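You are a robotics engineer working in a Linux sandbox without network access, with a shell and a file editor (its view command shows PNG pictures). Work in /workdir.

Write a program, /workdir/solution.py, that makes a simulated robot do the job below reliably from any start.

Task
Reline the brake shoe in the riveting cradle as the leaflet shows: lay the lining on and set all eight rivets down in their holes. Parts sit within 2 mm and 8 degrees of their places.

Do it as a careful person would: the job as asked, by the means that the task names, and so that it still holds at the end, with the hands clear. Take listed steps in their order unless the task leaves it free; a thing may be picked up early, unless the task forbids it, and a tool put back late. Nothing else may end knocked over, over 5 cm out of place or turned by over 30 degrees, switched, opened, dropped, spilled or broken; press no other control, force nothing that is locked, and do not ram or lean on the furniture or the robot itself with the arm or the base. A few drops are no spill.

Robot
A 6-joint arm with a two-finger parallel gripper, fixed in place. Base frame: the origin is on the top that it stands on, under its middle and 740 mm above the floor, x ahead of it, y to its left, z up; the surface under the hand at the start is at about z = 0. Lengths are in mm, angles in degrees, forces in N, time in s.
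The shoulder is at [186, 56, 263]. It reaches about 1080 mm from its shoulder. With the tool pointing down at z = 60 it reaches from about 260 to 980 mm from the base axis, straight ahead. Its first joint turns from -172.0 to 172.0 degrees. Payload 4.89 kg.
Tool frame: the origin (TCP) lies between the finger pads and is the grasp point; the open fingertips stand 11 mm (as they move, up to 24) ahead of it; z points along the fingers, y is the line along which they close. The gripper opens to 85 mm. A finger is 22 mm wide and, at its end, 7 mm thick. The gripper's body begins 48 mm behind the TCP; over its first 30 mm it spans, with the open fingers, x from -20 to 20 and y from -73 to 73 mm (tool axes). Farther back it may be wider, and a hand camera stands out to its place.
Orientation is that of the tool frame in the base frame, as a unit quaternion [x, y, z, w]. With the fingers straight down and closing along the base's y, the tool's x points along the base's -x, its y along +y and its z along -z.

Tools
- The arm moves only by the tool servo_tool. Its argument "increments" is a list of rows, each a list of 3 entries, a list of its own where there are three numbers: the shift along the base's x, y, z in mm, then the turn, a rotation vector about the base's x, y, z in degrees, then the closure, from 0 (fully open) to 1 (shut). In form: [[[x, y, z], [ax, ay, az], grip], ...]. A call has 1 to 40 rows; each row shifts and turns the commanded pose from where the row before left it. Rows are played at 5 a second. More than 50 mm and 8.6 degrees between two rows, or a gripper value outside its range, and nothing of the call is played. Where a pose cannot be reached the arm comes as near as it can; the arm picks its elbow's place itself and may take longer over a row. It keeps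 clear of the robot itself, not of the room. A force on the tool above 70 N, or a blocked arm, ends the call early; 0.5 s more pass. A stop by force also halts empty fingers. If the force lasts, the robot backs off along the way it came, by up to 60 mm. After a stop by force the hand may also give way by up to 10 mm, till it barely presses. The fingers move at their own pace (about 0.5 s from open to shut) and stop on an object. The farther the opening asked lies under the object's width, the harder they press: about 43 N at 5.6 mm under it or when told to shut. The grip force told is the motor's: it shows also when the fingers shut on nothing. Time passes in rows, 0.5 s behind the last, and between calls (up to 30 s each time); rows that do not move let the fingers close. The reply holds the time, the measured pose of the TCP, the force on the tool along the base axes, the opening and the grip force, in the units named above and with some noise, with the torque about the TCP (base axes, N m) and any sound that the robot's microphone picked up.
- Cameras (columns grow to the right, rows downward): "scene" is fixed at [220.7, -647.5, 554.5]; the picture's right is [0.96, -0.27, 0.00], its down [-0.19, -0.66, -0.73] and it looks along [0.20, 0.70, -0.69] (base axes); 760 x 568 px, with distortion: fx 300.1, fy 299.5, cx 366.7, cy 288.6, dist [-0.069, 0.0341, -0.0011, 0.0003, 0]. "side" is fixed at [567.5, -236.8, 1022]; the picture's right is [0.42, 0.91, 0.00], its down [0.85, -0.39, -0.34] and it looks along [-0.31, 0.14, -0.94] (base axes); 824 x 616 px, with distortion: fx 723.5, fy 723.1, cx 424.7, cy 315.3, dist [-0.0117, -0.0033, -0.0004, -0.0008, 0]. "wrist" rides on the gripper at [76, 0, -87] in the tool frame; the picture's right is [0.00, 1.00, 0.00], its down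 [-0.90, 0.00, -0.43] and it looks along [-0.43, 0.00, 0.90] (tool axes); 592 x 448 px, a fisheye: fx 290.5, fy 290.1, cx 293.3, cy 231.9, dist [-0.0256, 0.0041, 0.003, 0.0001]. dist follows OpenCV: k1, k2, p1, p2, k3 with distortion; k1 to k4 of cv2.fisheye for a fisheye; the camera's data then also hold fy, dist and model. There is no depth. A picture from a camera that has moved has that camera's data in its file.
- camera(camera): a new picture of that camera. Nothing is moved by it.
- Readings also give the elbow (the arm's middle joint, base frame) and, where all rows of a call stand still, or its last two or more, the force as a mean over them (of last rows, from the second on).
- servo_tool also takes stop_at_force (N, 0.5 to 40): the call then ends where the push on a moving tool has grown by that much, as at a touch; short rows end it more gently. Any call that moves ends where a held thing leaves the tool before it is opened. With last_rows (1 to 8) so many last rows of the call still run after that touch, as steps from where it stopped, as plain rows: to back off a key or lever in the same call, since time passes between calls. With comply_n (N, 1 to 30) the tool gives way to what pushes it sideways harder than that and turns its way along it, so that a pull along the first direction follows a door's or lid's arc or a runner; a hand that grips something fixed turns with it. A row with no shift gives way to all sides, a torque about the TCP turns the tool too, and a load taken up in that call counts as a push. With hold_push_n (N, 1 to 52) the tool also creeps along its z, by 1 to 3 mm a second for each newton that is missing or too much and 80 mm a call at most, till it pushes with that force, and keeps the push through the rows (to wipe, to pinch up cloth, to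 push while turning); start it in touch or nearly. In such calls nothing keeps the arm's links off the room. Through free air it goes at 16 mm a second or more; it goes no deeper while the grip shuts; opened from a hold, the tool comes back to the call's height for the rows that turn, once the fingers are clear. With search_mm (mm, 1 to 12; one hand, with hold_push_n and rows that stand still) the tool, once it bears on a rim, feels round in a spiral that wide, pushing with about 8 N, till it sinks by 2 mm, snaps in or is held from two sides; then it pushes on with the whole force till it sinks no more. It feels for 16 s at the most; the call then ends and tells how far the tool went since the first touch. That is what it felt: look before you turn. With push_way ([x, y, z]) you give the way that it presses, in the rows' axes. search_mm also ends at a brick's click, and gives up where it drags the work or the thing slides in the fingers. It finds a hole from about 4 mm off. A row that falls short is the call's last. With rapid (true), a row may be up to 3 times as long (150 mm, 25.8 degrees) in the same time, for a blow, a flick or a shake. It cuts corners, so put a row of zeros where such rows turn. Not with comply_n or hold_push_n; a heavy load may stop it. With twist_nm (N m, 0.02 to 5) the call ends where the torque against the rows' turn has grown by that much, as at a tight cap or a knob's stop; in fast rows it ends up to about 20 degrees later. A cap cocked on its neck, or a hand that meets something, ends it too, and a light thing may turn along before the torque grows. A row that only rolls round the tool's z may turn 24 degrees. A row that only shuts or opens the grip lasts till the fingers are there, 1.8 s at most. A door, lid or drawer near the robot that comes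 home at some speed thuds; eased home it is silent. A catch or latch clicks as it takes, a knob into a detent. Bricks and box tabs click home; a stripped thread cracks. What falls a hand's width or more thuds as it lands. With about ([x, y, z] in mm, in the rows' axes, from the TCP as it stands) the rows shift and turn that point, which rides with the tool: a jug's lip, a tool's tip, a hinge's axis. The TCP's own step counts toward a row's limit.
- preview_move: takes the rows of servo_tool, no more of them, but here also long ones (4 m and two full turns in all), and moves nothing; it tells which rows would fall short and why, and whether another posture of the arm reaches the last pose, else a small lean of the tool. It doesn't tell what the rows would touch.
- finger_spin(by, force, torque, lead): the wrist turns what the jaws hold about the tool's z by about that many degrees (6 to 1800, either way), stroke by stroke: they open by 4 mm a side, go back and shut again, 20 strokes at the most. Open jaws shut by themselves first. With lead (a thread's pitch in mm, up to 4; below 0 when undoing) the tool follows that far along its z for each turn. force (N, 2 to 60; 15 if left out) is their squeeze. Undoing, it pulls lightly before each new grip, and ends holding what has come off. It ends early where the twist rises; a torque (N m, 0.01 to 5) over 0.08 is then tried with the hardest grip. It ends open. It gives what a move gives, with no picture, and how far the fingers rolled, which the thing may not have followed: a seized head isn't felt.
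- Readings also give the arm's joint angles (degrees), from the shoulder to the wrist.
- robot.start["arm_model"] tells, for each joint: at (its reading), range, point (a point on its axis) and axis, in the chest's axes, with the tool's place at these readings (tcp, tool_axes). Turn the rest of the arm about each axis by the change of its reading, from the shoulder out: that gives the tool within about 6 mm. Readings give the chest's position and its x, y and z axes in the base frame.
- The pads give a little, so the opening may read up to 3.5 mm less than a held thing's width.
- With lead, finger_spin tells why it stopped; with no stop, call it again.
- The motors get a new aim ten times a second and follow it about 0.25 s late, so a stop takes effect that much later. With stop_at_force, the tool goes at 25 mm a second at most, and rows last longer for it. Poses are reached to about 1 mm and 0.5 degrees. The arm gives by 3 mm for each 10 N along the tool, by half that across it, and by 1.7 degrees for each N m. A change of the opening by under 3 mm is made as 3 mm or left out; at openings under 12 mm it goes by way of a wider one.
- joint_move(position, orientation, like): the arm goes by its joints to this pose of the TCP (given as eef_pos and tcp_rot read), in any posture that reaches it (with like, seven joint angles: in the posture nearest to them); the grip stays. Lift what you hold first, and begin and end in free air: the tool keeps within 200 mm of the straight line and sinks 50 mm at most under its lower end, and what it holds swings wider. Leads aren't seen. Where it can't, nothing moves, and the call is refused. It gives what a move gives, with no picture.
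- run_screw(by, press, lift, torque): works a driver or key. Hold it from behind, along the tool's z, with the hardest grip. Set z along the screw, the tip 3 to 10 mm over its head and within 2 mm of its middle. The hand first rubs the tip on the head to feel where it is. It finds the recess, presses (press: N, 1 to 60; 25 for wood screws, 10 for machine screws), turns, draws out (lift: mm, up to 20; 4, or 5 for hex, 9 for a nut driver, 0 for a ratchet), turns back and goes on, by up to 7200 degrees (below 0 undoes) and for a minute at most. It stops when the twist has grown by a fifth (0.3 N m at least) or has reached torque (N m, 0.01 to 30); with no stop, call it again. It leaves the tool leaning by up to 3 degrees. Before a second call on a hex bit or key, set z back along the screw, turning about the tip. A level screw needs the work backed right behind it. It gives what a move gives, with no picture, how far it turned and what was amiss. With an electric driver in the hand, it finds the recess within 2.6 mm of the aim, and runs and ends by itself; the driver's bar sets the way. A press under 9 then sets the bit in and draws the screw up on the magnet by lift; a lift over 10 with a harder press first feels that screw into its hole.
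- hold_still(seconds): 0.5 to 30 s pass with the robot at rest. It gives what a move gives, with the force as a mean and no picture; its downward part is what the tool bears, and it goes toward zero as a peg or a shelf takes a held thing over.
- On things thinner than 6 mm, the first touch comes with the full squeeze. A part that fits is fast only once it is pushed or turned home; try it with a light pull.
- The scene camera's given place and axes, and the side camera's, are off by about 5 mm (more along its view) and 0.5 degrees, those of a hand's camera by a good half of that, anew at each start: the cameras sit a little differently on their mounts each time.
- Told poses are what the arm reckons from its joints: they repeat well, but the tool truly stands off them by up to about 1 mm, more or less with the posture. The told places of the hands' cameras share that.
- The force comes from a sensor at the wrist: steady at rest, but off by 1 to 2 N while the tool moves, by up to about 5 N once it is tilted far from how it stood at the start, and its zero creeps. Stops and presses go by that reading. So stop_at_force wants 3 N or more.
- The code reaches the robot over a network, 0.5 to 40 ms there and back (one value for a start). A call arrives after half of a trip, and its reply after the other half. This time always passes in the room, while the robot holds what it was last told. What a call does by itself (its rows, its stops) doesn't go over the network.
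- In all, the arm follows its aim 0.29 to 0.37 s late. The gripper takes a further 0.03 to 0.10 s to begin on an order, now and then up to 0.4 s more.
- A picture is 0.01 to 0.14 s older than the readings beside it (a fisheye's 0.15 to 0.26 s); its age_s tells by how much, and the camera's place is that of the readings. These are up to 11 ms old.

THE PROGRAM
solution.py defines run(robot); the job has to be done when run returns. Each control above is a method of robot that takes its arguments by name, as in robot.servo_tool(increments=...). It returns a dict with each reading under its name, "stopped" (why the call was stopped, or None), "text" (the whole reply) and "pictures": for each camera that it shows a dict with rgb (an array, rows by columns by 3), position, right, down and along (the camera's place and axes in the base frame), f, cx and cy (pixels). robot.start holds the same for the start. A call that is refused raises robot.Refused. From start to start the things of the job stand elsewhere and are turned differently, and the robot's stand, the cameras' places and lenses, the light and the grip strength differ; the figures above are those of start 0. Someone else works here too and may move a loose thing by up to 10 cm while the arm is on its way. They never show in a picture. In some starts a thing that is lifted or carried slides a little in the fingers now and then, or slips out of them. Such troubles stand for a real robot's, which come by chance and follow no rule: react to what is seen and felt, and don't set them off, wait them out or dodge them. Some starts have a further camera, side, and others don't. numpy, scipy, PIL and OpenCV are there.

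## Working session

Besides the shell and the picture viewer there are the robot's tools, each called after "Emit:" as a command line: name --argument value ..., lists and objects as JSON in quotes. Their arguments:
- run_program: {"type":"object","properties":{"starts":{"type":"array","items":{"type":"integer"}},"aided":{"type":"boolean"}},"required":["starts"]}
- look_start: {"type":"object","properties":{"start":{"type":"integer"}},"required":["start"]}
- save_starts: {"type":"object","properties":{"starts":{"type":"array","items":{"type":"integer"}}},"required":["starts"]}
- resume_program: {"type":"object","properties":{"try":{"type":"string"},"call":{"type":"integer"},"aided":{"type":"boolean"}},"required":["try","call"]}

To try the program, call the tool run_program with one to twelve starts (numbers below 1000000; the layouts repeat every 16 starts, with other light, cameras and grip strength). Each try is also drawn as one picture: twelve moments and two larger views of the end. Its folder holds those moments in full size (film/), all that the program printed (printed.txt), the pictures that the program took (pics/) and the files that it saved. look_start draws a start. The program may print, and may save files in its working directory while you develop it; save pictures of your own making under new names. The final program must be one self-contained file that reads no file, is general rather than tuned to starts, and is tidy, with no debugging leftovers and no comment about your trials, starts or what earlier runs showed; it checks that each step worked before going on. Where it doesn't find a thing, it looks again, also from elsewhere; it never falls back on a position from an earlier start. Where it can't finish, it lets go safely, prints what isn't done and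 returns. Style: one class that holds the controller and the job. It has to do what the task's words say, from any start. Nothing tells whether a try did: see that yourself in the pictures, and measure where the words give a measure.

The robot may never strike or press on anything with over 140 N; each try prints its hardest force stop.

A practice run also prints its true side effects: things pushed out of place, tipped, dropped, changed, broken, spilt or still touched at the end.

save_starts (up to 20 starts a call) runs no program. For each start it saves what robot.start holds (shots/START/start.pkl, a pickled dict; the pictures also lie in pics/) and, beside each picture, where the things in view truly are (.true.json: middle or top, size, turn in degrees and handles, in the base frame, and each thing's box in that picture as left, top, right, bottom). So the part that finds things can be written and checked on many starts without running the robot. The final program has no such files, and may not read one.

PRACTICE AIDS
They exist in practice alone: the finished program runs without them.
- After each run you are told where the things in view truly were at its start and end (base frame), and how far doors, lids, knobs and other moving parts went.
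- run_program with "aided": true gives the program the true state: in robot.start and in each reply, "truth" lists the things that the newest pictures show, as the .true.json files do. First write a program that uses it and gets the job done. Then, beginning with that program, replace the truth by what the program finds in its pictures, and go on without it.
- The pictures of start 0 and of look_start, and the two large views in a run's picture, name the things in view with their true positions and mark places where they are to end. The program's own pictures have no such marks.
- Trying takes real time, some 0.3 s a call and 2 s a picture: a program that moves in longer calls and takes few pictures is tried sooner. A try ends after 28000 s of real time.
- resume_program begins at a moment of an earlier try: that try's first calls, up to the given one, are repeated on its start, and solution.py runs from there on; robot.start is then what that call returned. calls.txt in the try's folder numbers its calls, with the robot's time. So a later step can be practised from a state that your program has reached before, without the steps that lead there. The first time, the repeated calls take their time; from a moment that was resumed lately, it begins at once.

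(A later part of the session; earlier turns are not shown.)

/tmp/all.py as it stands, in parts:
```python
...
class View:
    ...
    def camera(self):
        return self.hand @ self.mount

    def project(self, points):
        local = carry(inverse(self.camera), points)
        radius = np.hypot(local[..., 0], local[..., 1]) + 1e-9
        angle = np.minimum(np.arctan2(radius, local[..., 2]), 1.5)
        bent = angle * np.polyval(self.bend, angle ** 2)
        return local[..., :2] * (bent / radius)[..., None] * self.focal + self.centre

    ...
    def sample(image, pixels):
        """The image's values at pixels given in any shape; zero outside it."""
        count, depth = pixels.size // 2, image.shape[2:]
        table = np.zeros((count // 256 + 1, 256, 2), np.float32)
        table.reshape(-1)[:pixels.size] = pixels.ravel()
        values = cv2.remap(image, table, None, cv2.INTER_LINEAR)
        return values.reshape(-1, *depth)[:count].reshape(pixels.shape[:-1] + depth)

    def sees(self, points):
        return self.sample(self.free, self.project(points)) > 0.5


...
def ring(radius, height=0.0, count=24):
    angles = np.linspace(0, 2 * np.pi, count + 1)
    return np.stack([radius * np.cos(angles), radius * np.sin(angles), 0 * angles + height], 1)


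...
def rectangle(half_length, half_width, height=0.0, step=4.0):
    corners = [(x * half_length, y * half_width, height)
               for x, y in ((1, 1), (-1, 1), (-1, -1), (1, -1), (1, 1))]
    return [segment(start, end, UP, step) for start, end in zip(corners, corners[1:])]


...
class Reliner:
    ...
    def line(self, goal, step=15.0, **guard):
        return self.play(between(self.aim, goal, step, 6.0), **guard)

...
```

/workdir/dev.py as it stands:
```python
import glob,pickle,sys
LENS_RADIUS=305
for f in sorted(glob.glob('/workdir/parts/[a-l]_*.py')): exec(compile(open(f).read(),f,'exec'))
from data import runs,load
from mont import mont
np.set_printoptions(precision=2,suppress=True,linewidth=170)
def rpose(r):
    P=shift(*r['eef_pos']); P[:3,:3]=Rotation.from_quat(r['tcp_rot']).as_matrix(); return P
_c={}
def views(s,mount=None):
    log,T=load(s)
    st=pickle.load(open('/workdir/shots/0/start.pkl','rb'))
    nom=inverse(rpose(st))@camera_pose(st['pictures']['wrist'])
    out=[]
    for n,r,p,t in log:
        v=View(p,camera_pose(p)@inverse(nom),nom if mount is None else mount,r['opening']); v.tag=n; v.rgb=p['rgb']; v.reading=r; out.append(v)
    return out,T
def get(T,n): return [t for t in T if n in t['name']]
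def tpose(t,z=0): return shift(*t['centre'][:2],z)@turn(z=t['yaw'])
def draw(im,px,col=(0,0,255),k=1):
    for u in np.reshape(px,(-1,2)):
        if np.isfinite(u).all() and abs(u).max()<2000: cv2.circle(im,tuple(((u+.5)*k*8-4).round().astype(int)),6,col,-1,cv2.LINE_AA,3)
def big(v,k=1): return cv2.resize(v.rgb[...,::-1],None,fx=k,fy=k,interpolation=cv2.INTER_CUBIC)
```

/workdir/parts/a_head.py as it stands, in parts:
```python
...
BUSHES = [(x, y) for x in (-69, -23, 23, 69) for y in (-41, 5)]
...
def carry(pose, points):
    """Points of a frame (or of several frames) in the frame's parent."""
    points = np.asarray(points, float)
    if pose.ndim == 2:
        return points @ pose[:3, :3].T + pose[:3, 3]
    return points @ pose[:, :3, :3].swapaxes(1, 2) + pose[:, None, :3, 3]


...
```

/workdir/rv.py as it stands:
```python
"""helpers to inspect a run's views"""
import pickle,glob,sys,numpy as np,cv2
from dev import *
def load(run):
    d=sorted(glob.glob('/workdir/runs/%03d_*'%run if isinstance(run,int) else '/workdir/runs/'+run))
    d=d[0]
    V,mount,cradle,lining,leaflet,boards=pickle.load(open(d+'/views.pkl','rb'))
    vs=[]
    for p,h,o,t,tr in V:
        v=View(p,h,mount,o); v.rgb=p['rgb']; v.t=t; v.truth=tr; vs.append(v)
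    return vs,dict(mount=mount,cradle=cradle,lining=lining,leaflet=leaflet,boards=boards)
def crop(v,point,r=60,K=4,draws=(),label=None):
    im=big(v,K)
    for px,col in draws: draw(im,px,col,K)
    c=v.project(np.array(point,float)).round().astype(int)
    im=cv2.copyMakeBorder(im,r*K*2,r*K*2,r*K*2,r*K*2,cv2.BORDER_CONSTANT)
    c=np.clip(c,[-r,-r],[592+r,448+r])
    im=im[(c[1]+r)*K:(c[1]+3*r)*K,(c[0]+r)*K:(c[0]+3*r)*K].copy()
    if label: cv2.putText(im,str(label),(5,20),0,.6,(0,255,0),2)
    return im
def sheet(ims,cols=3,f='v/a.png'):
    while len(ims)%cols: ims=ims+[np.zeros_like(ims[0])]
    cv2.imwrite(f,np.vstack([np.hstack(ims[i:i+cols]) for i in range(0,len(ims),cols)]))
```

View /workdir/v/a.png

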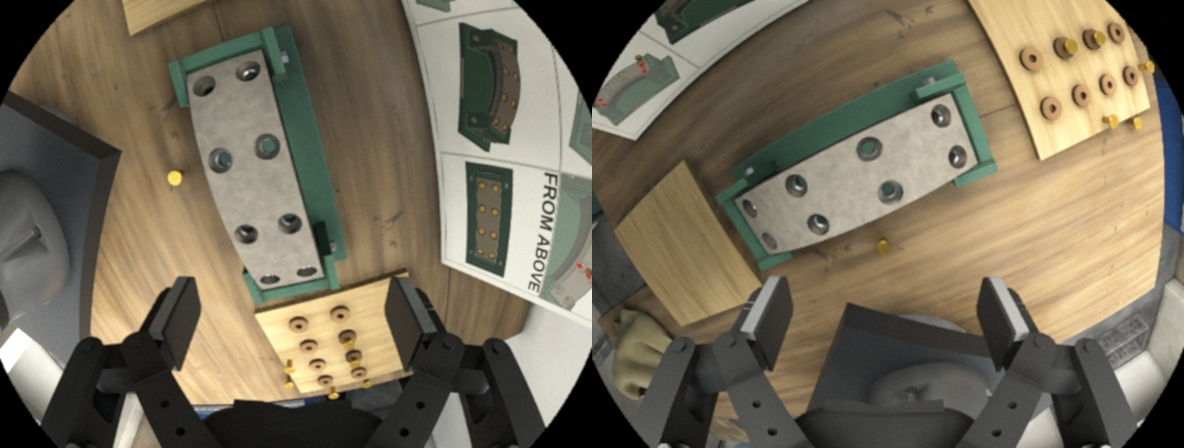

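```bash
cd /workdir && grep -n -B3 "slipped" runs/01[5-9]_*/notes.txt | cut -c1-190 | grep -v "rivets (" | head -40; grep -h -i "left the tool\|leaves\|slip" runs/019_start{0,5}/replies.txt | sed 's/joint angles.*chest axes//' | cut -c1-420 | head
```

```text
runs/016_start16/notes.txt-18-65s c57 #15 board 1.00 0.94 [305.9 210.0]
runs/016_start16/notes.txt-20-69s c60 #16 pick [251.6 -377.6 33.0] match 0.71 [-0.2 -0.8 0.0] [0.0 0.0 0.0] cost 10.60 lean 10.00 hold 10 [-75.0 15.3 129.8 140.8 99.1 -64.6]
runs/016_start16/notes.txt:21:79s c66 #16 TROUBLE a part slipped out of the fingers
--
runs/016_start16/notes.txt-115-378s c310 #72 held 0.48 [-0.0 -0.0 -0.0] [-0.0 -0.7 -0.0] cost 3.35 lean 6.28 [-66.6 17.2 122.4 -46.3 -87.8 23.3]
runs/016_start16/notes.txt-116-378s c310 #72    true slide [-4.0 -1.9 -1.3] err [3.9 1.9 1.2]
runs/016_start16/notes.txt-117-378s c310 #72 set 6 depth 13.56 lining [1.1 -0.2 0.4]
runs/016_start16/notes.txt:118:380s c312 #72 TROUBLE a part slipped out of the fingers
--
runs/016_start16/notes.txt-122-401s c332 #77 held 0.43 [0.6 0.1 0.5] [0.0 -0.0 0.0] cost 5.38 lean 6.09 [-61.3 10.8 126.9 -37.1 -93.2 28.5]
runs/016_start16/notes.txt-123-401s c332 #77    true slide [3.8 1.1 1.6] err [-3.1 -1.1 -1.1]
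runs/016_start16/notes.txt-124-401s c332 #77 set 6 depth 13.07 lining [1.7 -0.2 -0.1]
runs/016_start16/notes.txt:125:404s c334 #77 TROUBLE a part slipped out of the fingers
--
runs/019_start0/notes.txt-40-143s c101 #23 push 0 left 0.22 (0.20 -0.60 -0.10) False
runs/019_start0/notes.txt-41-147s c104 #24 seat 2 seated (0.61 1.00 1.00 0.00)
runs/019_start0/notes.txt-42-151s c107 #25 pick [282.2 -229.4 33.0] match 0.92 [-0.8 0.1 0.0] [0.0 0.0 0.0] cost 2.89 lean 0.00 hold 0.00 [-70.7 20.8 121.6 -37.6 -90.0 59.3] 16.00
runs/019_start0/notes.txt:43:160s c113 #25 TROUBLE a part slipped out of the fingers
--
runs/019_start0/notes.txt-80-216s c161 #32 TROUBLE a part does not go into its place
runs/019_start0/notes.txt-81-224s c165 #33 held 0.21 [-0.8 0.2 -0.7] [5.2 -3.2 -0.1] cost 9.31 lean 11.74 [-53.1 18.1 119.5 -53.8 -87.0 -83.4]
runs/019_start0/notes.txt-82-224s c165 #33    true slide [1.7 -4.1 -4.8] err [-3.2 3.4 4.2]
runs/019_start0/notes.txt:83:228s c167 #33 TROUBLE a part slipped out of the fingers
--
runs/019_start0/notes.txt-126-334s c244 #45 aside [286.3 208.3 49.7] 3.93 1.00
runs/019_start0/notes.txt-128-355s c260 #49 pick [349.2 -350.6 33.0] match 0.84 [-0.3 -0.0 0.0] [0.0 0.0 0.0] cost 3.93 lean 0.00 hold 0.00 [-67.6 15.3 130.2 145.5 90.0 -67.6] 16.00
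runs/019_start0/notes.txt:129:361s c264 #49 TROUBLE a part slipped out of the fingers
--
runs/019_start5/notes.txt-174-423s c288 #47 stopped: stopped in row 6: the force on the tool changed by as much as was aske | open 15.60 at (288.20 252.00 52.90)
runs/019_start5/notes.txt-176-440s c302 #51 pick [296.5 252.8 33.0] match 0.99 [0.3 -0.2 0.0] [0.0 0.0 0.0] cost 16.97 lean 20.00 hold 20.00 [41.4 30.6 110.1 -43.4 -109.6 -77.9] 16.00
runs/019_start5/notes.txt:177:446s c306 #51 TROUBLE a part slipped out of the fingers
c113 servo_tool 9 [43.6 117.0 72.6] {} | time_s: 159.7 ; eef_pos: [325.2, -112.7, 160.4] ; tcp_rot: [-0.497, 0.864, 0.07, 0.037] ; force: [0.3, -0.6, -0.2] ; mean force: [0.7, 0.15, -0.27] ; moment: [0.1, 0.04, 0.02] ; opening: 0.0 ; grip_force: 34.8 ; : [[1.0, 0.0001, 0.0], [-0.0001, 1.0, 0.0], [0.0, 0.0, 1.0]] ; stopped in row 9: the held thing left the tool; the commanded pose is now the measured one
c167 servo_tool 20 [-47.6 283.2 -67.2] {} | time_s: 228.2 ; eef_pos: [283.8, 166.2, 94.6] ; tcp_rot: [0.345, 0.938, -0.03, 0.009] ; force: [0.1, 0.2, 0.1] ; moment: [-0.01, 0.01, 0.03] ; opening: 0.0 ; grip_force: 31.1 ; : [[1.0, -0.0001, 0.0], [0.0001, 1.0, 0.0], [0.0, 0.0, 1.0]] ; stopped in row 18: the held thing left the tool; the commanded pose is now the measured one
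c264 servo_tool 6 [0.0 0.0 35.0] {} | time_s: 361.0 ; eef_pos: [348.8, -350.8, 87.2] ; tcp_rot: [0.001, 1.0, 0.001, -0.001] ; force: [0.2, -0.5, 0.2] ; moment: [0.07, 0.04, 0.0] ; opening: 0.0 ; grip_force: 34.8 ; : [[1.0, 0.0, 0.0], [0.0, 1.0, 0.0], [0.0, 0.0, 1.0]] ; stopped in row 6: the held thing left the tool; the commanded pose is now the measured one
c306 servo_tool 6 [0.0 0.0 35.0] {} | time_s: 446.0 ; eef_pos: [296.1, 253.6, 89.1] ; tcp_rot: [0.493, 0.853, -0.086, 0.15] ; force: [-0.5, 0.5, -0.2] ; moment: [-0.06, -0.07, 0.02] ; opening: 0.0 ; grip_force: 31.6 ; : [[1.0, 0.0, 0.0], [0.0, 1.0, 0.0], [0.0, 0.0, 1.0]] ; stopped in row 6: the held thing left the tool; the commanded pose is now the measured one
```

```bash
cd /workdir && python3 summ.py 19 1500 | grep "^start\(0\|6\|10\) "
```

```text
start0  L:1.4 off[0.3 -0.1 0.5] f s0d16:-0.4 s1d15:-0.4 s2d16:0.2 <c113#25 a part slipped out of the fingers> <c122#28 the arm finds no free way> s3d16: <c133#30 the arm fell short of its aim> <c134#30 the arm fell short of its aim> s3d15: <c138#31 the arm fell short of its aim> <c139#31 the arm fell short of its aim> s3d15:18.5,18.1,16.0,8.6,7.5,7.8,7.6,7.7,7.3 <c161#32 a part does not go into its place> [#33 held 0.21 [-0.8 0.2 -0.7][5.2 -3.2 -0.1]] <c167#33 a part slipped out of the fingers> f s3d16: <c190#38 the arm fell short of its aim> <c191#38 the arm fell short of its aim> [#39 held 0.51 [-7.6 -0.1 -5.5][-0.4 11.9 0.1]] <c194#39 the arm finds no free way> ASIDE s3d16:18.9,17.8,10.0,9.9,8.9,9.8,9.5,8.2,10.1 <c238#44 a part does not go into its place> [#45 held 0.31 [-5.1 0.1 -3.9][5.8 -0.0 -0.0]] <c242#45 the arm finds no free way> ASIDE <c264#49 a part slipped out of the fingers> s3d16:17.4,17.7,16.7,15.7,8.3,8.8,8.4,7.9,8.8 <c311#57 a part does not go into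 its place> [#58 held 0.42 [-2.6 -0.2 -1.9][-10.3 4.6 -0.0]] <c315#58 the arm finds no free way> ASIDE <c330#61 the arm finds no free way> s3d16:9.6,8.8,8.6,8.5,8.2,8.4,8.6,8.2,8.9 <c359#63 a part does not go into its place> [#64 held 0.39 [-2.5 -0.3 -1.8][-10.6 5.6 0.0]] <c363#64 the arm finds no free way> ASIDE s3d14:5.3,5.8,5.2,5.3,5.0,6.4,4.8,6.5,5.2 <c410#70 a part does not go into its place> [#71 held 0.38 [-2.8 0.2 -2.4][11.6 -20.2 -0.2]] <c414#71 the arm finds no free way> ASIDE s3d15:12.7,8.2,7.4,7.4,6.5,6.8,5.6,
start6  L:6.4,6.8,8.6,7.3,10.7 <c37#6 a part does not go into its place> L:1.1 off[-1.2 -1.2 -1.2] <c51#9 the lining does not lie on the shoe> L:2.3 f s0d16:0.2 s1d16:0.5 <c127#27 a rivet is not as it was seen> s2d16:5.3,9.1,5.3,1.3 <c164#34 the part is not between the fingers> s3d16:0.9 <c189#40 the arm finds no free way> s4d15:-0.0 s5d14:0.6 <c219#46 the arm finds no free way> f s6d16:8.0,7.8,7.2,7.5,-0.5 <c244#49 the arm finds no free way> <c244#49 the arm finds no free way> <c244#49 the arm finds no free way> <c244#49 the arm finds no free way> <c244#49 the arm finds no free way> <c244#49 the arm finds no free way> <c244#49 the arm finds no free way> <c244#49 the arm finds no free way> <c244#49 the arm finds no free way> <c244#49 the arm finds no free way> <c244#49 the arm finds no free way> <c244#49 the arm finds no free way> <c244#49 the arm finds no free way> <c244#49 the arm finds no free way> <c244#49 the arm finds no free way> <c244#49 the arm finds no free way> <c244#49 the arm finds no free way> <c244#49 the arm finds no free way> <c244#49 the arm finds no free way> <c244#49 the arm finds no free way> | 382s cpu56
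start10  L:7.1,9.2,8.5,9.2,8.2 <c37#6 a part does not go into its place> L:7.6,7.4,7.6,7.5,6.0 <c52#7 a part does not go into its place> L:7.4,7.5,7.8,7.8,7.8 <c67#8 a part does not go into its place> L:6.8,8.1,7.1,7.9,7.2 <c82#9 a part does not go into its place> L:7.6,6.7,8.2,7.0,6.6 <c97#10 a part does not go into its place> L:1.6 off[-0.6 -0.4 0.2] f <c133#20 the arm fell short of its aim> f s0d16:0.2 s1d16:0.2 s2d16:0.3 <c187#30 the part is not between the fingers> s3d16:3.8,4.0,7.0,7.8,7.3,7.4,4.2,3.8,4.0 <c226#35 a part does not go into its place> s3d16:0.0 s4d16:0.7 <c259#43 the arm finds no free way> s5d16:2.6,3.3,0.1 f s6d16:0.0 <c295#49 the arm finds no free way> <c298#50 a rivet is not as it was seen> <c307#53 the arm finds no free way> <c307#53 the arm finds no free way> <c314#54 the part is not between the fingers> <c324#57 the arm finds no free way> <c327#58 a rivet is not as it was seen> <c336#61 the arm finds no free way> <c336#61 the arm finds no free way> <c339#62 a rivet is not as it was seen> <c348#65 the arm finds no free way> <c348#65 the arm finds no free way> <c351#66 a rivet is not as it was seen> <c360#69 the arm finds no free way> <c365#70 the fingers met something on the way to a > s7d15:0.2 | 616s cpu88
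```

```bash
cd /workdir && sed -n '/c18[0-9] /,$p' runs/019_start10/notes.txt | grep -v " lag \|push\|true slide\| seat \| held " | cut -c1-230 | head -50
```

```text
273s c183 #30 pick [179.7 -395.1 21.0] match 0.92 [0.6 0.5 0.0] [0.0 0.0 0.0] cost 2.48 lean 0.00 hold 0.00 [-92.1 31.7 105.3 -43.0 -90.0 57.9] 16.00
280s c187 #30 TROUBLE the part is not between the fingers
294s c197 #33 rivets ((0.85 (203 -478 21) 1.00) (0.56 (197 -457 5) 0.30) (0.48 (272 -324 20) 0.20) (0.45 (276 -412 20) 0.20) (0.43 (273 -282 20) 0.20) (0.36 (275 -370 20) 0.20) (0.36 (248 -438 10) 1.00))
303s c200 #34 pick [372.4 -445.0 21.0] match 0.80 [1.3 1.5 0.0] [0.0 0.0 0.0] cost 4.94 lean 0.00 hold 0.00 [-69.2 45.7 78.9 -55.5 -90.0 -49.2] 16.00
313s c207 #35 set 3 depth 16.00 lining [1.0 0.2 0.0]
316s c209 #35 stopped: stopped in row 7: the force on the tool changed by as much as was aske | open 16.00 at (325.80 -106.90 135.30)
319s c211 #35 stopped: stopped in row 4: the force on the tool changed by as much as was aske | open 16.00 at (325.70 -107.30 135.50)
322s c213 #35 stopped: stopped in row 3: the force on the tool changed by as much as was aske | open 16.00 at (327.90 -108.10 138.40)
325s c215 #35 stopped: stopped in row 5: the force on the tool changed by as much as was aske | open 16.00 at (327.30 -109.00 139.00)
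327s c217 #35 stopped: stopped in row 5: the force on the tool changed by as much as was aske | open 16.00 at (327.70 -107.10 138.90)
330s c219 #35 stopped: stopped in row 5: the force on the tool changed by as much as was aske | open 16.00 at (325.60 -108.50 138.70)
340s c226 #35 TROUBLE a part does not go into its place
343s c230 #36 set 3 depth 16.25 lining [2.1 -0.7 -0.0]
353s c238 #38 pick [339.6 -318.0 33.0] match 0.91 [1.7 1.3 0.0] [0.0 0.0 0.0] cost 6.56 lean 0.00 hold 0.00 [-67.1 31.6 103.0 -45.4 -90.0 -7.1] 16.00
365s c245 #39 set 4 depth 16.00 lining [2.2 -0.1 -0.3]
386s c259 #43 rivets ((0.49 (342 -364 33) 1.00) (0.35 (284 -275 12) -1.00))
386s c259 #43 TROUBLE the arm finds no free way
394s c262 #44 pick [342.4 -363.6 33.0] match 0.72 [0.1 0.3 0.0] [0.0 0.0 0.0] cost 6.90 lean 0.00 hold 0.00 [-69.1 35.5 96.0 -48.6 -90.0 110.9] 16.00
405s c269 #45 set 5 depth 16.00 lining [1.4 -0.5 0.2]
409s c271 #45 stopped: stopped in row 7: the force on the tool changed by as much as was aske | open 16.00 at (326.10 17.50 115.30)
417s c278 #46 flip
434s c283 #47 pick [202.7 -478.1 21.0] match 0.91 [0.4 0.1 0.0] [0.0 0.0 0.0] cost 11.25 lean 0.00 hold 0.00 [-89.0 21.5 123.5 144.9 90.0 161.0] 16.00
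444s c290 #48 set 6 depth 16.00 lining [1.5 -0.3 -0.1]
451s c295 #49 TROUBLE the arm finds no free way
454s c298 #50 pick [284.2 -275.4 12.0] match 0.29 [-0.2 -0.4 0.0] [0.0 0.0 0.0] cost 69.59 lean 25.00 hold 155.00 [-97.2 2.7 152.6 147.4 66.2 71.1] 8.00
454s c298 #50 TROUBLE a rivet is not as it was seen
462s c307 #53 rivets ((0.41 (346 -397 31) 0.80) (0.40 (297 -402 20) 0.20) (0.40 (342 -357 21) 0.90) (0.38 (290 -353 20) 0.20) (0.36 (286 -310 20) 0.20) (0.36 (343 -315 33) 1.00))
462s c307 #53 TROUBLE the arm finds no free way
462s c307 #53 TROUBLE the arm finds no free way
473s c310 #54 pick [346.1 -397.0 31.1] match 0.41 [1.6 0.4 0.0] [0.0 0.0 -0.6] cost 17.48 lean 30.06 hold 3.82 [-62.9 26.0 144.8 199.1 100.9 30.6] 16.00
480s c314 #54 TROUBLE the part is not between the fingers
491s c324 #57 rivets ((0.49 (278 -269 0) -0.90) (0.42 (342 -273 12) -1.00) (0.40 (291 -320 12) -1.00) (0.36 (346 -361 12) -1.00) (0.35 (294 -364 12) -1.00))
491s c324 #57 TROUBLE the arm finds no free way
498s c327 #58 pick [342.4 -273.2 12.0] match 0.10 [0.7 -0.1 0.0] [0.0 0.0 0.0] cost 69.38 lean 25.00 hold 155.00 [-47.7 19.3 125.9 131.3 110.9 124.9] 8.00
498s c327 #58 TROUBLE a rivet is not as it was seen
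506s c336 #61 rivets ((0.42 (350 -405 12) -1.00) (0.39 (344 -269 21) 1.00) (0.39 (297 -405 33) 1.00) (0.36 (338 -316 21) 0.90) (0.36 (351 -361 -4) -0.20))
506s c336 #61 TROUBLE the arm finds no free way
506s c336 #61 TROUBLE the arm finds no free way
514s c339 #62 pick [297.2 -404.7 33.0] match 0.08 [0.1 0.5 0.0] [0.0 0.0 0.0] cost 8.01 lean 0.00 hold 0.00 [-76.2 16.9 127.9 144.7 90.0 163.8] 16.00
514s c339 #62 TROUBLE a rivet is not as it was seen
521s c348 #65 rivets ((0.66 (197 -457 4) 0.10) (0.52 (291 -318 20) 0.80) (0.41 (295 -282 20) 0.20) (0.40 (349 -410 19) 1.00) (0.40 (343 -284 20) 0.20) (0.36 (345 -319 33) 1.00) (0.36 (291 -363 12) -1.00))
521s c348 #65 TROUBLE the arm finds no free way
521s c348 #65 TROUBLE the arm finds no free way
530s c351 #66 pick [342.6 -283.9 20.4] match 0.18 [-0.2 -0.9 0.0] [-0.0 0.0 0.0] cost 33.91 lean 6.00 hold 83.50 [-63.9 11.4 143.0 160.3 91.2 11.5] 16.00
530s c351 #66 TROUBLE a rivet is not as it was seen
540s c360 #69 rivets ((0.37 (278 -363 10) -0.80))
540s c360 #69 TROUBLE the arm finds no free way
548s c363 #70 pick [277.8 -362.5 9.9] match 0.45 [-0.6 -0.5 0.0] [-0.0 -0.0 -1.5] cost 77.51 lean 35.91 hold 105.83 [-104.2 16.2 144.8 150.9 55.4 -96.8] 8.00
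551s c365 #70 stopped: stopped in row 5: the force on the tool changed by as much as was aske | open 17.20 at (276.50 -367.00 46.00)
551s c365 #70 TROUBLE the fingers met something on the way to a part
```

```bash
cd /workdir && grep -v " lag \|push\|true slide\| seat \| held " runs/019_start6/notes.txt | sed -n '/rivets/,$p' | cut -c1-330 | head -26; cat > t7.py <<'E'
from rv import *
import sys
vs,st=load(sys.argv[1])
seen=[]
for i,v in enumerate(vs):
    for t in v.truth or []:
        if t['name'].endswith('rivet'):
            c=np.array(t['centre'])
            if not any(np.linalg.norm(c-s)<2.5 for s in seen): seen.append(c); print('#%d'%i,c.astype(int),t['tilt'],t['yaw'],end=' ; ')
print()
E
python3 t7.py 019_start6; python3 t7.py 019_start10
```

```text
119s c92 #20 rivets ((0.90 (223 -109 21) 1.00) (0.86 (209 -212 21) 1.00) (0.83 (302 -430 33) 1.00) (0.83 (318 -312 33) 1.00) (0.80 (402 -158 21) 1.00) (0.79 (319 -358 33) 1.00) (0.79 (404 -443 21) 1.00) (0.72 (303 -230 21) 1.00))
119s c92 #20 flip
136s c97 #21 pick [301.8 -429.5 33.0] match 0.68 [2.0 -0.9 0.0] [0.0 0.0 0.0] cost 6.49 lean 0.00 hold 0.00 [-76.4 39.0 89.5 -51.6 -90.0 -46.4] 16.00
147s c104 #22 set 0 depth 16.00 lining [0.3 -0.9 1.9]
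157s c112 #24 pick [222.7 -109.2 21.0] match 1.00 [2.5 -0.7 0.0] [0.0 0.0 0.0] cost 3.31 lean 0.00 hold 0.00 [-77.0 8.0 144.0 -28.0 -90.0 -47.0] 16.00
167s c119 #25 set 1 depth 16.00 lining [0.3 -1.1 1.9]
177s c127 #27 pick [402.4 -157.9 21.0] match 0.38 [-1.0 -0.6 0.0] [0.0 0.0 0.0] cost 2.60 lean 0.00 hold 0.00 [-45.6 28.1 111.9 -40.0 -90.0 -15.6] 16.00
177s c127 #27 TROUBLE a rivet is not as it was seen
188s c136 #30 rivets ((0.85 (403 -159 21) 1.00) (0.84 (304 -231 21) 1.00))
193s c139 #31 pick [303.7 -230.8 21.0] match 0.76 [-0.1 -0.9 0.0] [0.0 0.0 0.0] cost 4.72 lean 0.00 hold 0.00 [-67.0 24.0 119.2 -36.8 -90.0 43.0] 16.00
202s c146 #32 set 2 depth 16.00 lining [-1.3 -1.3 0.8]
206s c148 #32 stopped: stopped in row 7: the force on the tool changed by as much as was aske | open 16.00 at (294.90 -109.10 135.30)
208s c150 #32 stopped: stopped in row 4: the force on the tool changed by as much as was aske | open 16.00 at (296.30 -108.70 139.10)
212s c152 #32 stopped: stopped in row 6: the force on the tool changed by as much as was aske | open 16.00 at (294.30 -109.80 135.20)
222s c160 #34 pick [208.8 -212.2 21.0] match 1.00 [0.3 -0.1 0.0] [0.0 0.0 0.0] cost 2.92 lean 0.00 hold 0.00 [-86.1 15.9 132.5 -31.6 -90.0 73.9] 16.00
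229s c164 #34 TROUBLE the part is not between the fingers
238s c174 #37 rivets ((0.66 (186 -111 8) 0.20) (0.64 (319 -313 33) 1.00))
242s c177 #38 pick [318.7 -357.8 33.0] match 0.88 [1.0 -1.9 0.0] [0.0 0.0 0.0] cost 2.88 lean 0.00 hold 0.00 [-71.8 33.5 99.6 -46.9 -90.0 28.2] 16.00
252s c184 #39 set 3 depth 16.00 lining [-2.1 -1.0 1.0]
259s c189 #40 TROUBLE the arm finds no free way
264s c192 #41 pick [404.3 -442.6 21.0] match 0.99 [0.9 -0.8 0.0] [0.0 0.0 0.0] cost 17.47 lean 0.00 hold 0.00 [-65.9 47.7 74.9 -57.4 -90.0 94.1] 16.00
277s c199 #42 set 4 depth 14.75 lining [-1.4 -0.9 2.7]
292s c207 #44 pick [319.5 -312.6 33.0] match 0.63 [0.1 1.1 0.0] [0.0 0.0 0.0] cost 16.84 lean 20.00 hold 20.00 [-76.6 16.8 124.6 -20.6 -81.2 154.8] 16.00
304s c214 #45 set 5 depth 14.50 lining [-1.5 -0.7 2.1]
311s c219 #46 TROUBLE the arm finds no free way
311s c219 #46 flip
#0 [ 224 -109   10] 0 146.0 ; #0 [ 406 -443   10] 0 -170.0 ; #0 [ 210 -212   10] 0 100.0 ; #0 [ 320 -312   22] 0 -90.0 ; #0 [ 304 -230   10] 0 -151.0 ; #0 [ 320 -358   22] 0 -90.0 ; #0 [ 303 -430   22] 0 -108.0 ; #0 [ 404 -158   10] 0 147.0 ; #22 [296 -44 127] 9 -108.0 ; #23 [295 -49  92] 9 -101.0 ; #25 [327 -43 126] 9 146.0 ; #26 [326 -49  92] 9 147.0 ; #32 [ 298 -104  126] 8 -146.0 ; #33 [ 294 -101   92] 9 -147.0 ; #35 [ 190 -121    6] 77 125.0 ; #39 [ 329 -104  128] 9 -95.0 ; #40 [ 326 -101   92] 9 -96.0 ; #42 [297  16 108] 27 -84.0 ; #43 [295  -1  76] 27 -77.0 ; #45 [329  15 109] 27 47.0 ; #46 [326  -1  76] 27 54.0 ; #48 [ 298 -168  107] 27 -180.0 ; #49 [ 294 -149   77] 27 170.0 ; 
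#0 [ 304 -232   10] 0 -24.0 ; #0 [ 412 -146   10] 0 -179.0 ; #0 [ 202 -478   10] 0 174.0 ; #0 [ 340 -317   22] 0 -87.0 ; #0 [ 180 -394   10] 0 -39.0 ; #0 [ 342 -363   22] 0 -87.0 ; #0 [ 232 -179   10] 0 -124.0 ; #0 [ 373 -444   10] 0 -180.0 ; #22 [293 -43 129] 8 171.0 ; #23 [294 -50  92] 9 170.0 ; #25 [324 -43 129] 9 -118.0 ; #26 [325 -49  92] 9 -124.0 ; #28 [ 293 -104  129] 9 -33.0 ; #29 [ 294 -100   92] 9 -34.0 ; #31 [ 196 -446    6] 77 7.0 ; #35 [ 324 -104  129] 9 171.0 ; #37 [ 326 -100   92] 9 169.0 ; #39 [293  15 112] 26 -87.0 ; #40 [295  -1  76] 27 -94.0 ; #45 [324  15 111] 27 -25.0 ; #46 [326  -1  76] 27 -33.0 ; #48 [ 295 -163  110] 27 -118.0 ; #49 [ 295 -149   77] 27 -127.0 ; #75 [ 325 -165  111] 26 -51.0 ; #76 [ 326 -149   77] 27 -53.0 ; 
```

```bash
cd /workdir && f(){ grep "^c\($2\) " runs/019_start$1/replies.txt | sed 's/joint angles.*chest axes: \[\[[^]]*\], \[[^]]*\], \[[^]]*\]\]//; s/tcp_rot[^;]*;//; s/moment[^;]*;//' | cut -c1-260; }; f 6 "16[1-4]"; f 10 "18[4-7]"; grep -h "not between" runs/0{16,17,18,19}_*/notes.txt | wc -l; grep -B1 "not between" runs/0{16,17,18,19}_*/notes.txt | grep pick | cut -c1-140; f 10 "15[3-6]"
```

```text
c161 servo_tool 4 [0.3 -0.1 -39.0] {} | time_s: 223.5 ; eef_pos: [209.4, -212.9, 56.8] ;  force: [-0.1, 0.4, 0.3] ;  opening: 25.6 ; grip_force: 0.1 ; 
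c162 servo_tool 6 [-0.4 0.5 -16.2] {'stop_at_force': 8} | time_s: 225.4 ; eef_pos: [208.9, -211.5, 40.5] ;  force: [-0.2, 0.1, -0.3] ;  opening: 25.6 ; grip_force: 0.1 ; 
c163 servo_tool 4 [0.0 0.0 0.0] {} | time_s: 227.0 ; eef_pos: [208.9, -211.5, 40.5] ;  force: [-0.2, 0.0, -0.4] ; mean force: [-0.04, 0.01, -0.26] ;  opening: 0.0 ; grip_force: 30.2 ; 
c164 servo_tool 4 [0.0 0.0 0.0] {} | time_s: 228.7 ; eef_pos: [208.9, -211.5, 40.5] ;  force: [0.1, 0.0, -0.3] ; mean force: [-0.06, 0.01, -0.27] ;  opening: 24.8 ; grip_force: 0.1 ; 
c184 servo_tool 4 [0.6 0.5 -39.0] {} | time_s: 274.6 ; eef_pos: [179.6, -393.9, 56.4] ;  force: [-0.4, 0.5, 0.6] ;  opening: 24.8 ; grip_force: 0.1 ; 
c185 servo_tool 5 [0.8 -0.7 -15.7] {'stop_at_force': 8} | time_s: 276.2 ; eef_pos: [180.8, -394.7, 40.6] ;  force: [-0.2, 0.4, 0.3] ;  opening: 24.8 ; grip_force: 0.1 ; 
c186 servo_tool 4 [0.0 0.0 0.0] {} | time_s: 277.9 ; eef_pos: [180.8, -394.7, 40.5] ;  force: [-0.1, 0.2, 0.5] ; mean force: [-0.15, 0.39, 0.41] ;  opening: 0.0 ; grip_force: 26.0 ; 
c187 servo_tool 4 [0.0 0.0 0.0] {} | time_s: 279.6 ; eef_pos: [180.8, -394.7, 40.5] ;  force: [-0.2, 0.3, 0.7] ; mean force: [-0.09, 0.41, 0.44] ;  opening: 24.8 ; grip_force: 0.1 ; 
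4
runs/019_start1/notes.txt-153s c96 #22 pick [207.9 -93.2 21.0] match 1.00 [0.1 -0.1 0.0] [0.0 0.0 0.0] cost 11.50 lean 10.00 hold 10.00 [-61
runs/019_start10/notes.txt-273s c183 #30 pick [179.7 -395.1 21.0] match 0.92 [0.6 0.5 0.0] [0.0 0.0 0.0] cost 2.48 lean 0.00 hold 0.00 [-92.
runs/019_start10/notes.txt-473s c310 #54 pick [346.1 -397.0 31.1] match 0.41 [1.6 0.4 0.0] [0.0 0.0 -0.6] cost 17.48 lean 30.06 hold 3.82 [-
runs/019_start6/notes.txt-222s c160 #34 pick [208.8 -212.2 21.0] match 1.00 [0.3 -0.1 0.0] [0.0 0.0 0.0] cost 2.92 lean 0.00 hold 0.00 [-86.
c153 camera 0  {'camera': 'wrist'} | taken
c154 servo_tool 4 [1.5 1.5 -39.0] {} | time_s: 231.5 ; eef_pos: [232.2, -178.3, 57.1] ;  force: [0.4, 0.2, 0.5] ;  opening: 25.7 ; grip_force: 0.0 ; 
c155 servo_tool 6 [0.6 -0.1 -16.5] {'stop_at_force': 8} | time_s: 233.3 ; eef_pos: [233.1, -178.1, 40.2] ;  force: [-0.3, 0.0, 0.2] ;  opening: 25.7 ; grip_force: 0.1 ; 
c156 servo_tool 4 [0.0 0.0 0.0] {} | time_s: 235.0 ; eef_pos: [233.1, -178.1, 40.3] ;  force: [-0.3, -0.3, 0.5] ; mean force: [-0.38, -0.06, 0.61] ;  opening: 15.6 ; grip_force: 31.9 ; 
```

```bash
cd /workdir && python3 t7.py 019_start1 | tr ';' '\n' | grep " 77 \| 7[0-9] "; grep -A4 "not between" runs/019_start1/notes.txt | cut -c1-200; cat > t9.py <<'E'
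from rv import *
vs,st=load('019_start10')
ims=[]
for i in (31,33,64):
    v=vs[i]; ims.append(cv2.cvtColor(v.rgb,cv2.COLOR_RGB2BGR))
for i in (31,33,64):
    v=vs[i]; ims.append(cv2.cvtColor((v.layers['brass']*255).astype(np.uint8),cv2.COLOR_GRAY2BGR))
sheet(ims,3)
E
python3 t9.py
```

```text
 #23 [ 210 -173    6] 77 2.0 
160s c100 #22 TROUBLE the part is not between the fingers
170s c110 #25 rivets ((0.78 (209 -183 8) 0.20) (0.85 (185 -226 21) 1.00))
175s c113 #26 pick [184.6 -226.2 21.0] match 1.00 [-0.3 0.1 0.0] [0.0 0.0 0.0] cost 5.86 lean 0.00 hold 0.00 [-92.4 15.8 132.7 -31.5 -90.0 87.6] 16.00
185s c120 #27 held 0.66 [-0.5 -0.0 -0.3] [0.3 1.8 0.0] cost 2.45 lean 9.00 [-53.7 8.9 130.8 -48.0 -85.3 125.8]
185s c120 #27    true slide [-1.4 -0.2 0.4] err [1.2 0.2 -0.7]
```

View /workdir/v/a.png

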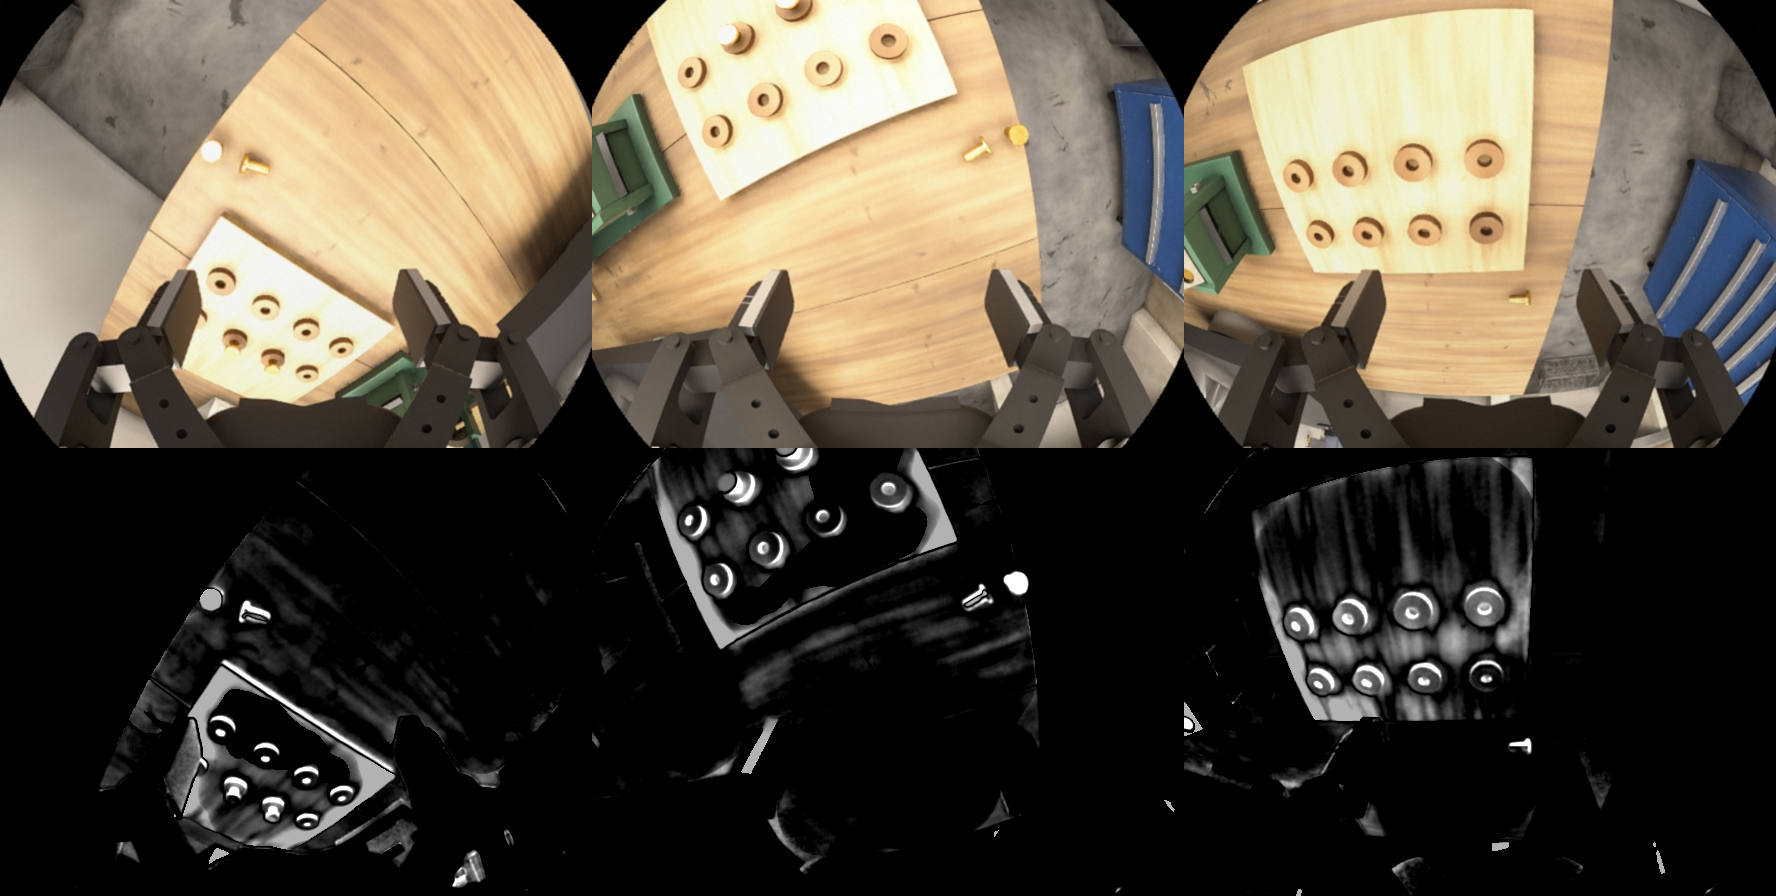

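```bash
cd /workdir && cat > t9.py <<'E'
from rv import *
import matplotlib
E
python3 -c "import matplotlib" 2>&1 | tail -1; cat > t9.py <<'E'
from rv import *
tiles=[]
for s in range(11):
    vs,st=load('019_start%d'%s)
    board=[b for b in st['boards'] if b[2]][0][0]
    im=np.full((300,300,3),255,np.uint8); R=[];B=[]
    for v in vs[10:]:
        riv=[np.array(t['centre'],float) for t in v.truth if t['name'].endswith('rivet') and t['tilt']<3]
        for kind,pts in [('r',c+np.vstack([ring(4.5,10.5,8),ring(2,10.5,4),[(0,0,0),(0,0,-2)]])) for c in riv]+[('b',carry(board,np.vstack([ring(13,16,24),ring(9,20,12),ring(3,20,6)])+(x,y,0))) for x,y in BUSHES if all(np.linalg.norm(carry(board,(x,y,0))[:2]-c[:2])>40 for c in riv)]:
            if np.linalg.norm(pts[0]-v.camera[:3,3])>330 or not v.sees(pts).all(): continue
            px=v.project(pts); b=v.sample(v.layers['brass'],px)
            d=np.c_[v.sample(v.layers['yellow'],px),v.sample(v.layers['red'],px)][b>0.4]
            (R if kind=='r' else B).append(d)
    for D,col in ((B,(255,0,0)),(R,(0,0,255))):
        for y,r in np.vstack(D)[::2]: cv2.circle(im,(int(y*180),int(280-r*400)),1,col,-1)
    for k in (0.4,0.6): cv2.line(im,(0,280),(270,int(280-1.5*k*400)),(0,160,0),1)
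    cv2.putText(im,str(s),(5,20),0,.6,(0,0,0),1); cv2.rectangle(im,(0,0),(299,299),(0,0,0)); tiles.append(im)
sheet(tiles,4)
E
python3 t9.py
```

```text
ModuleNotFoundError: No module named 'matplotlib'
```

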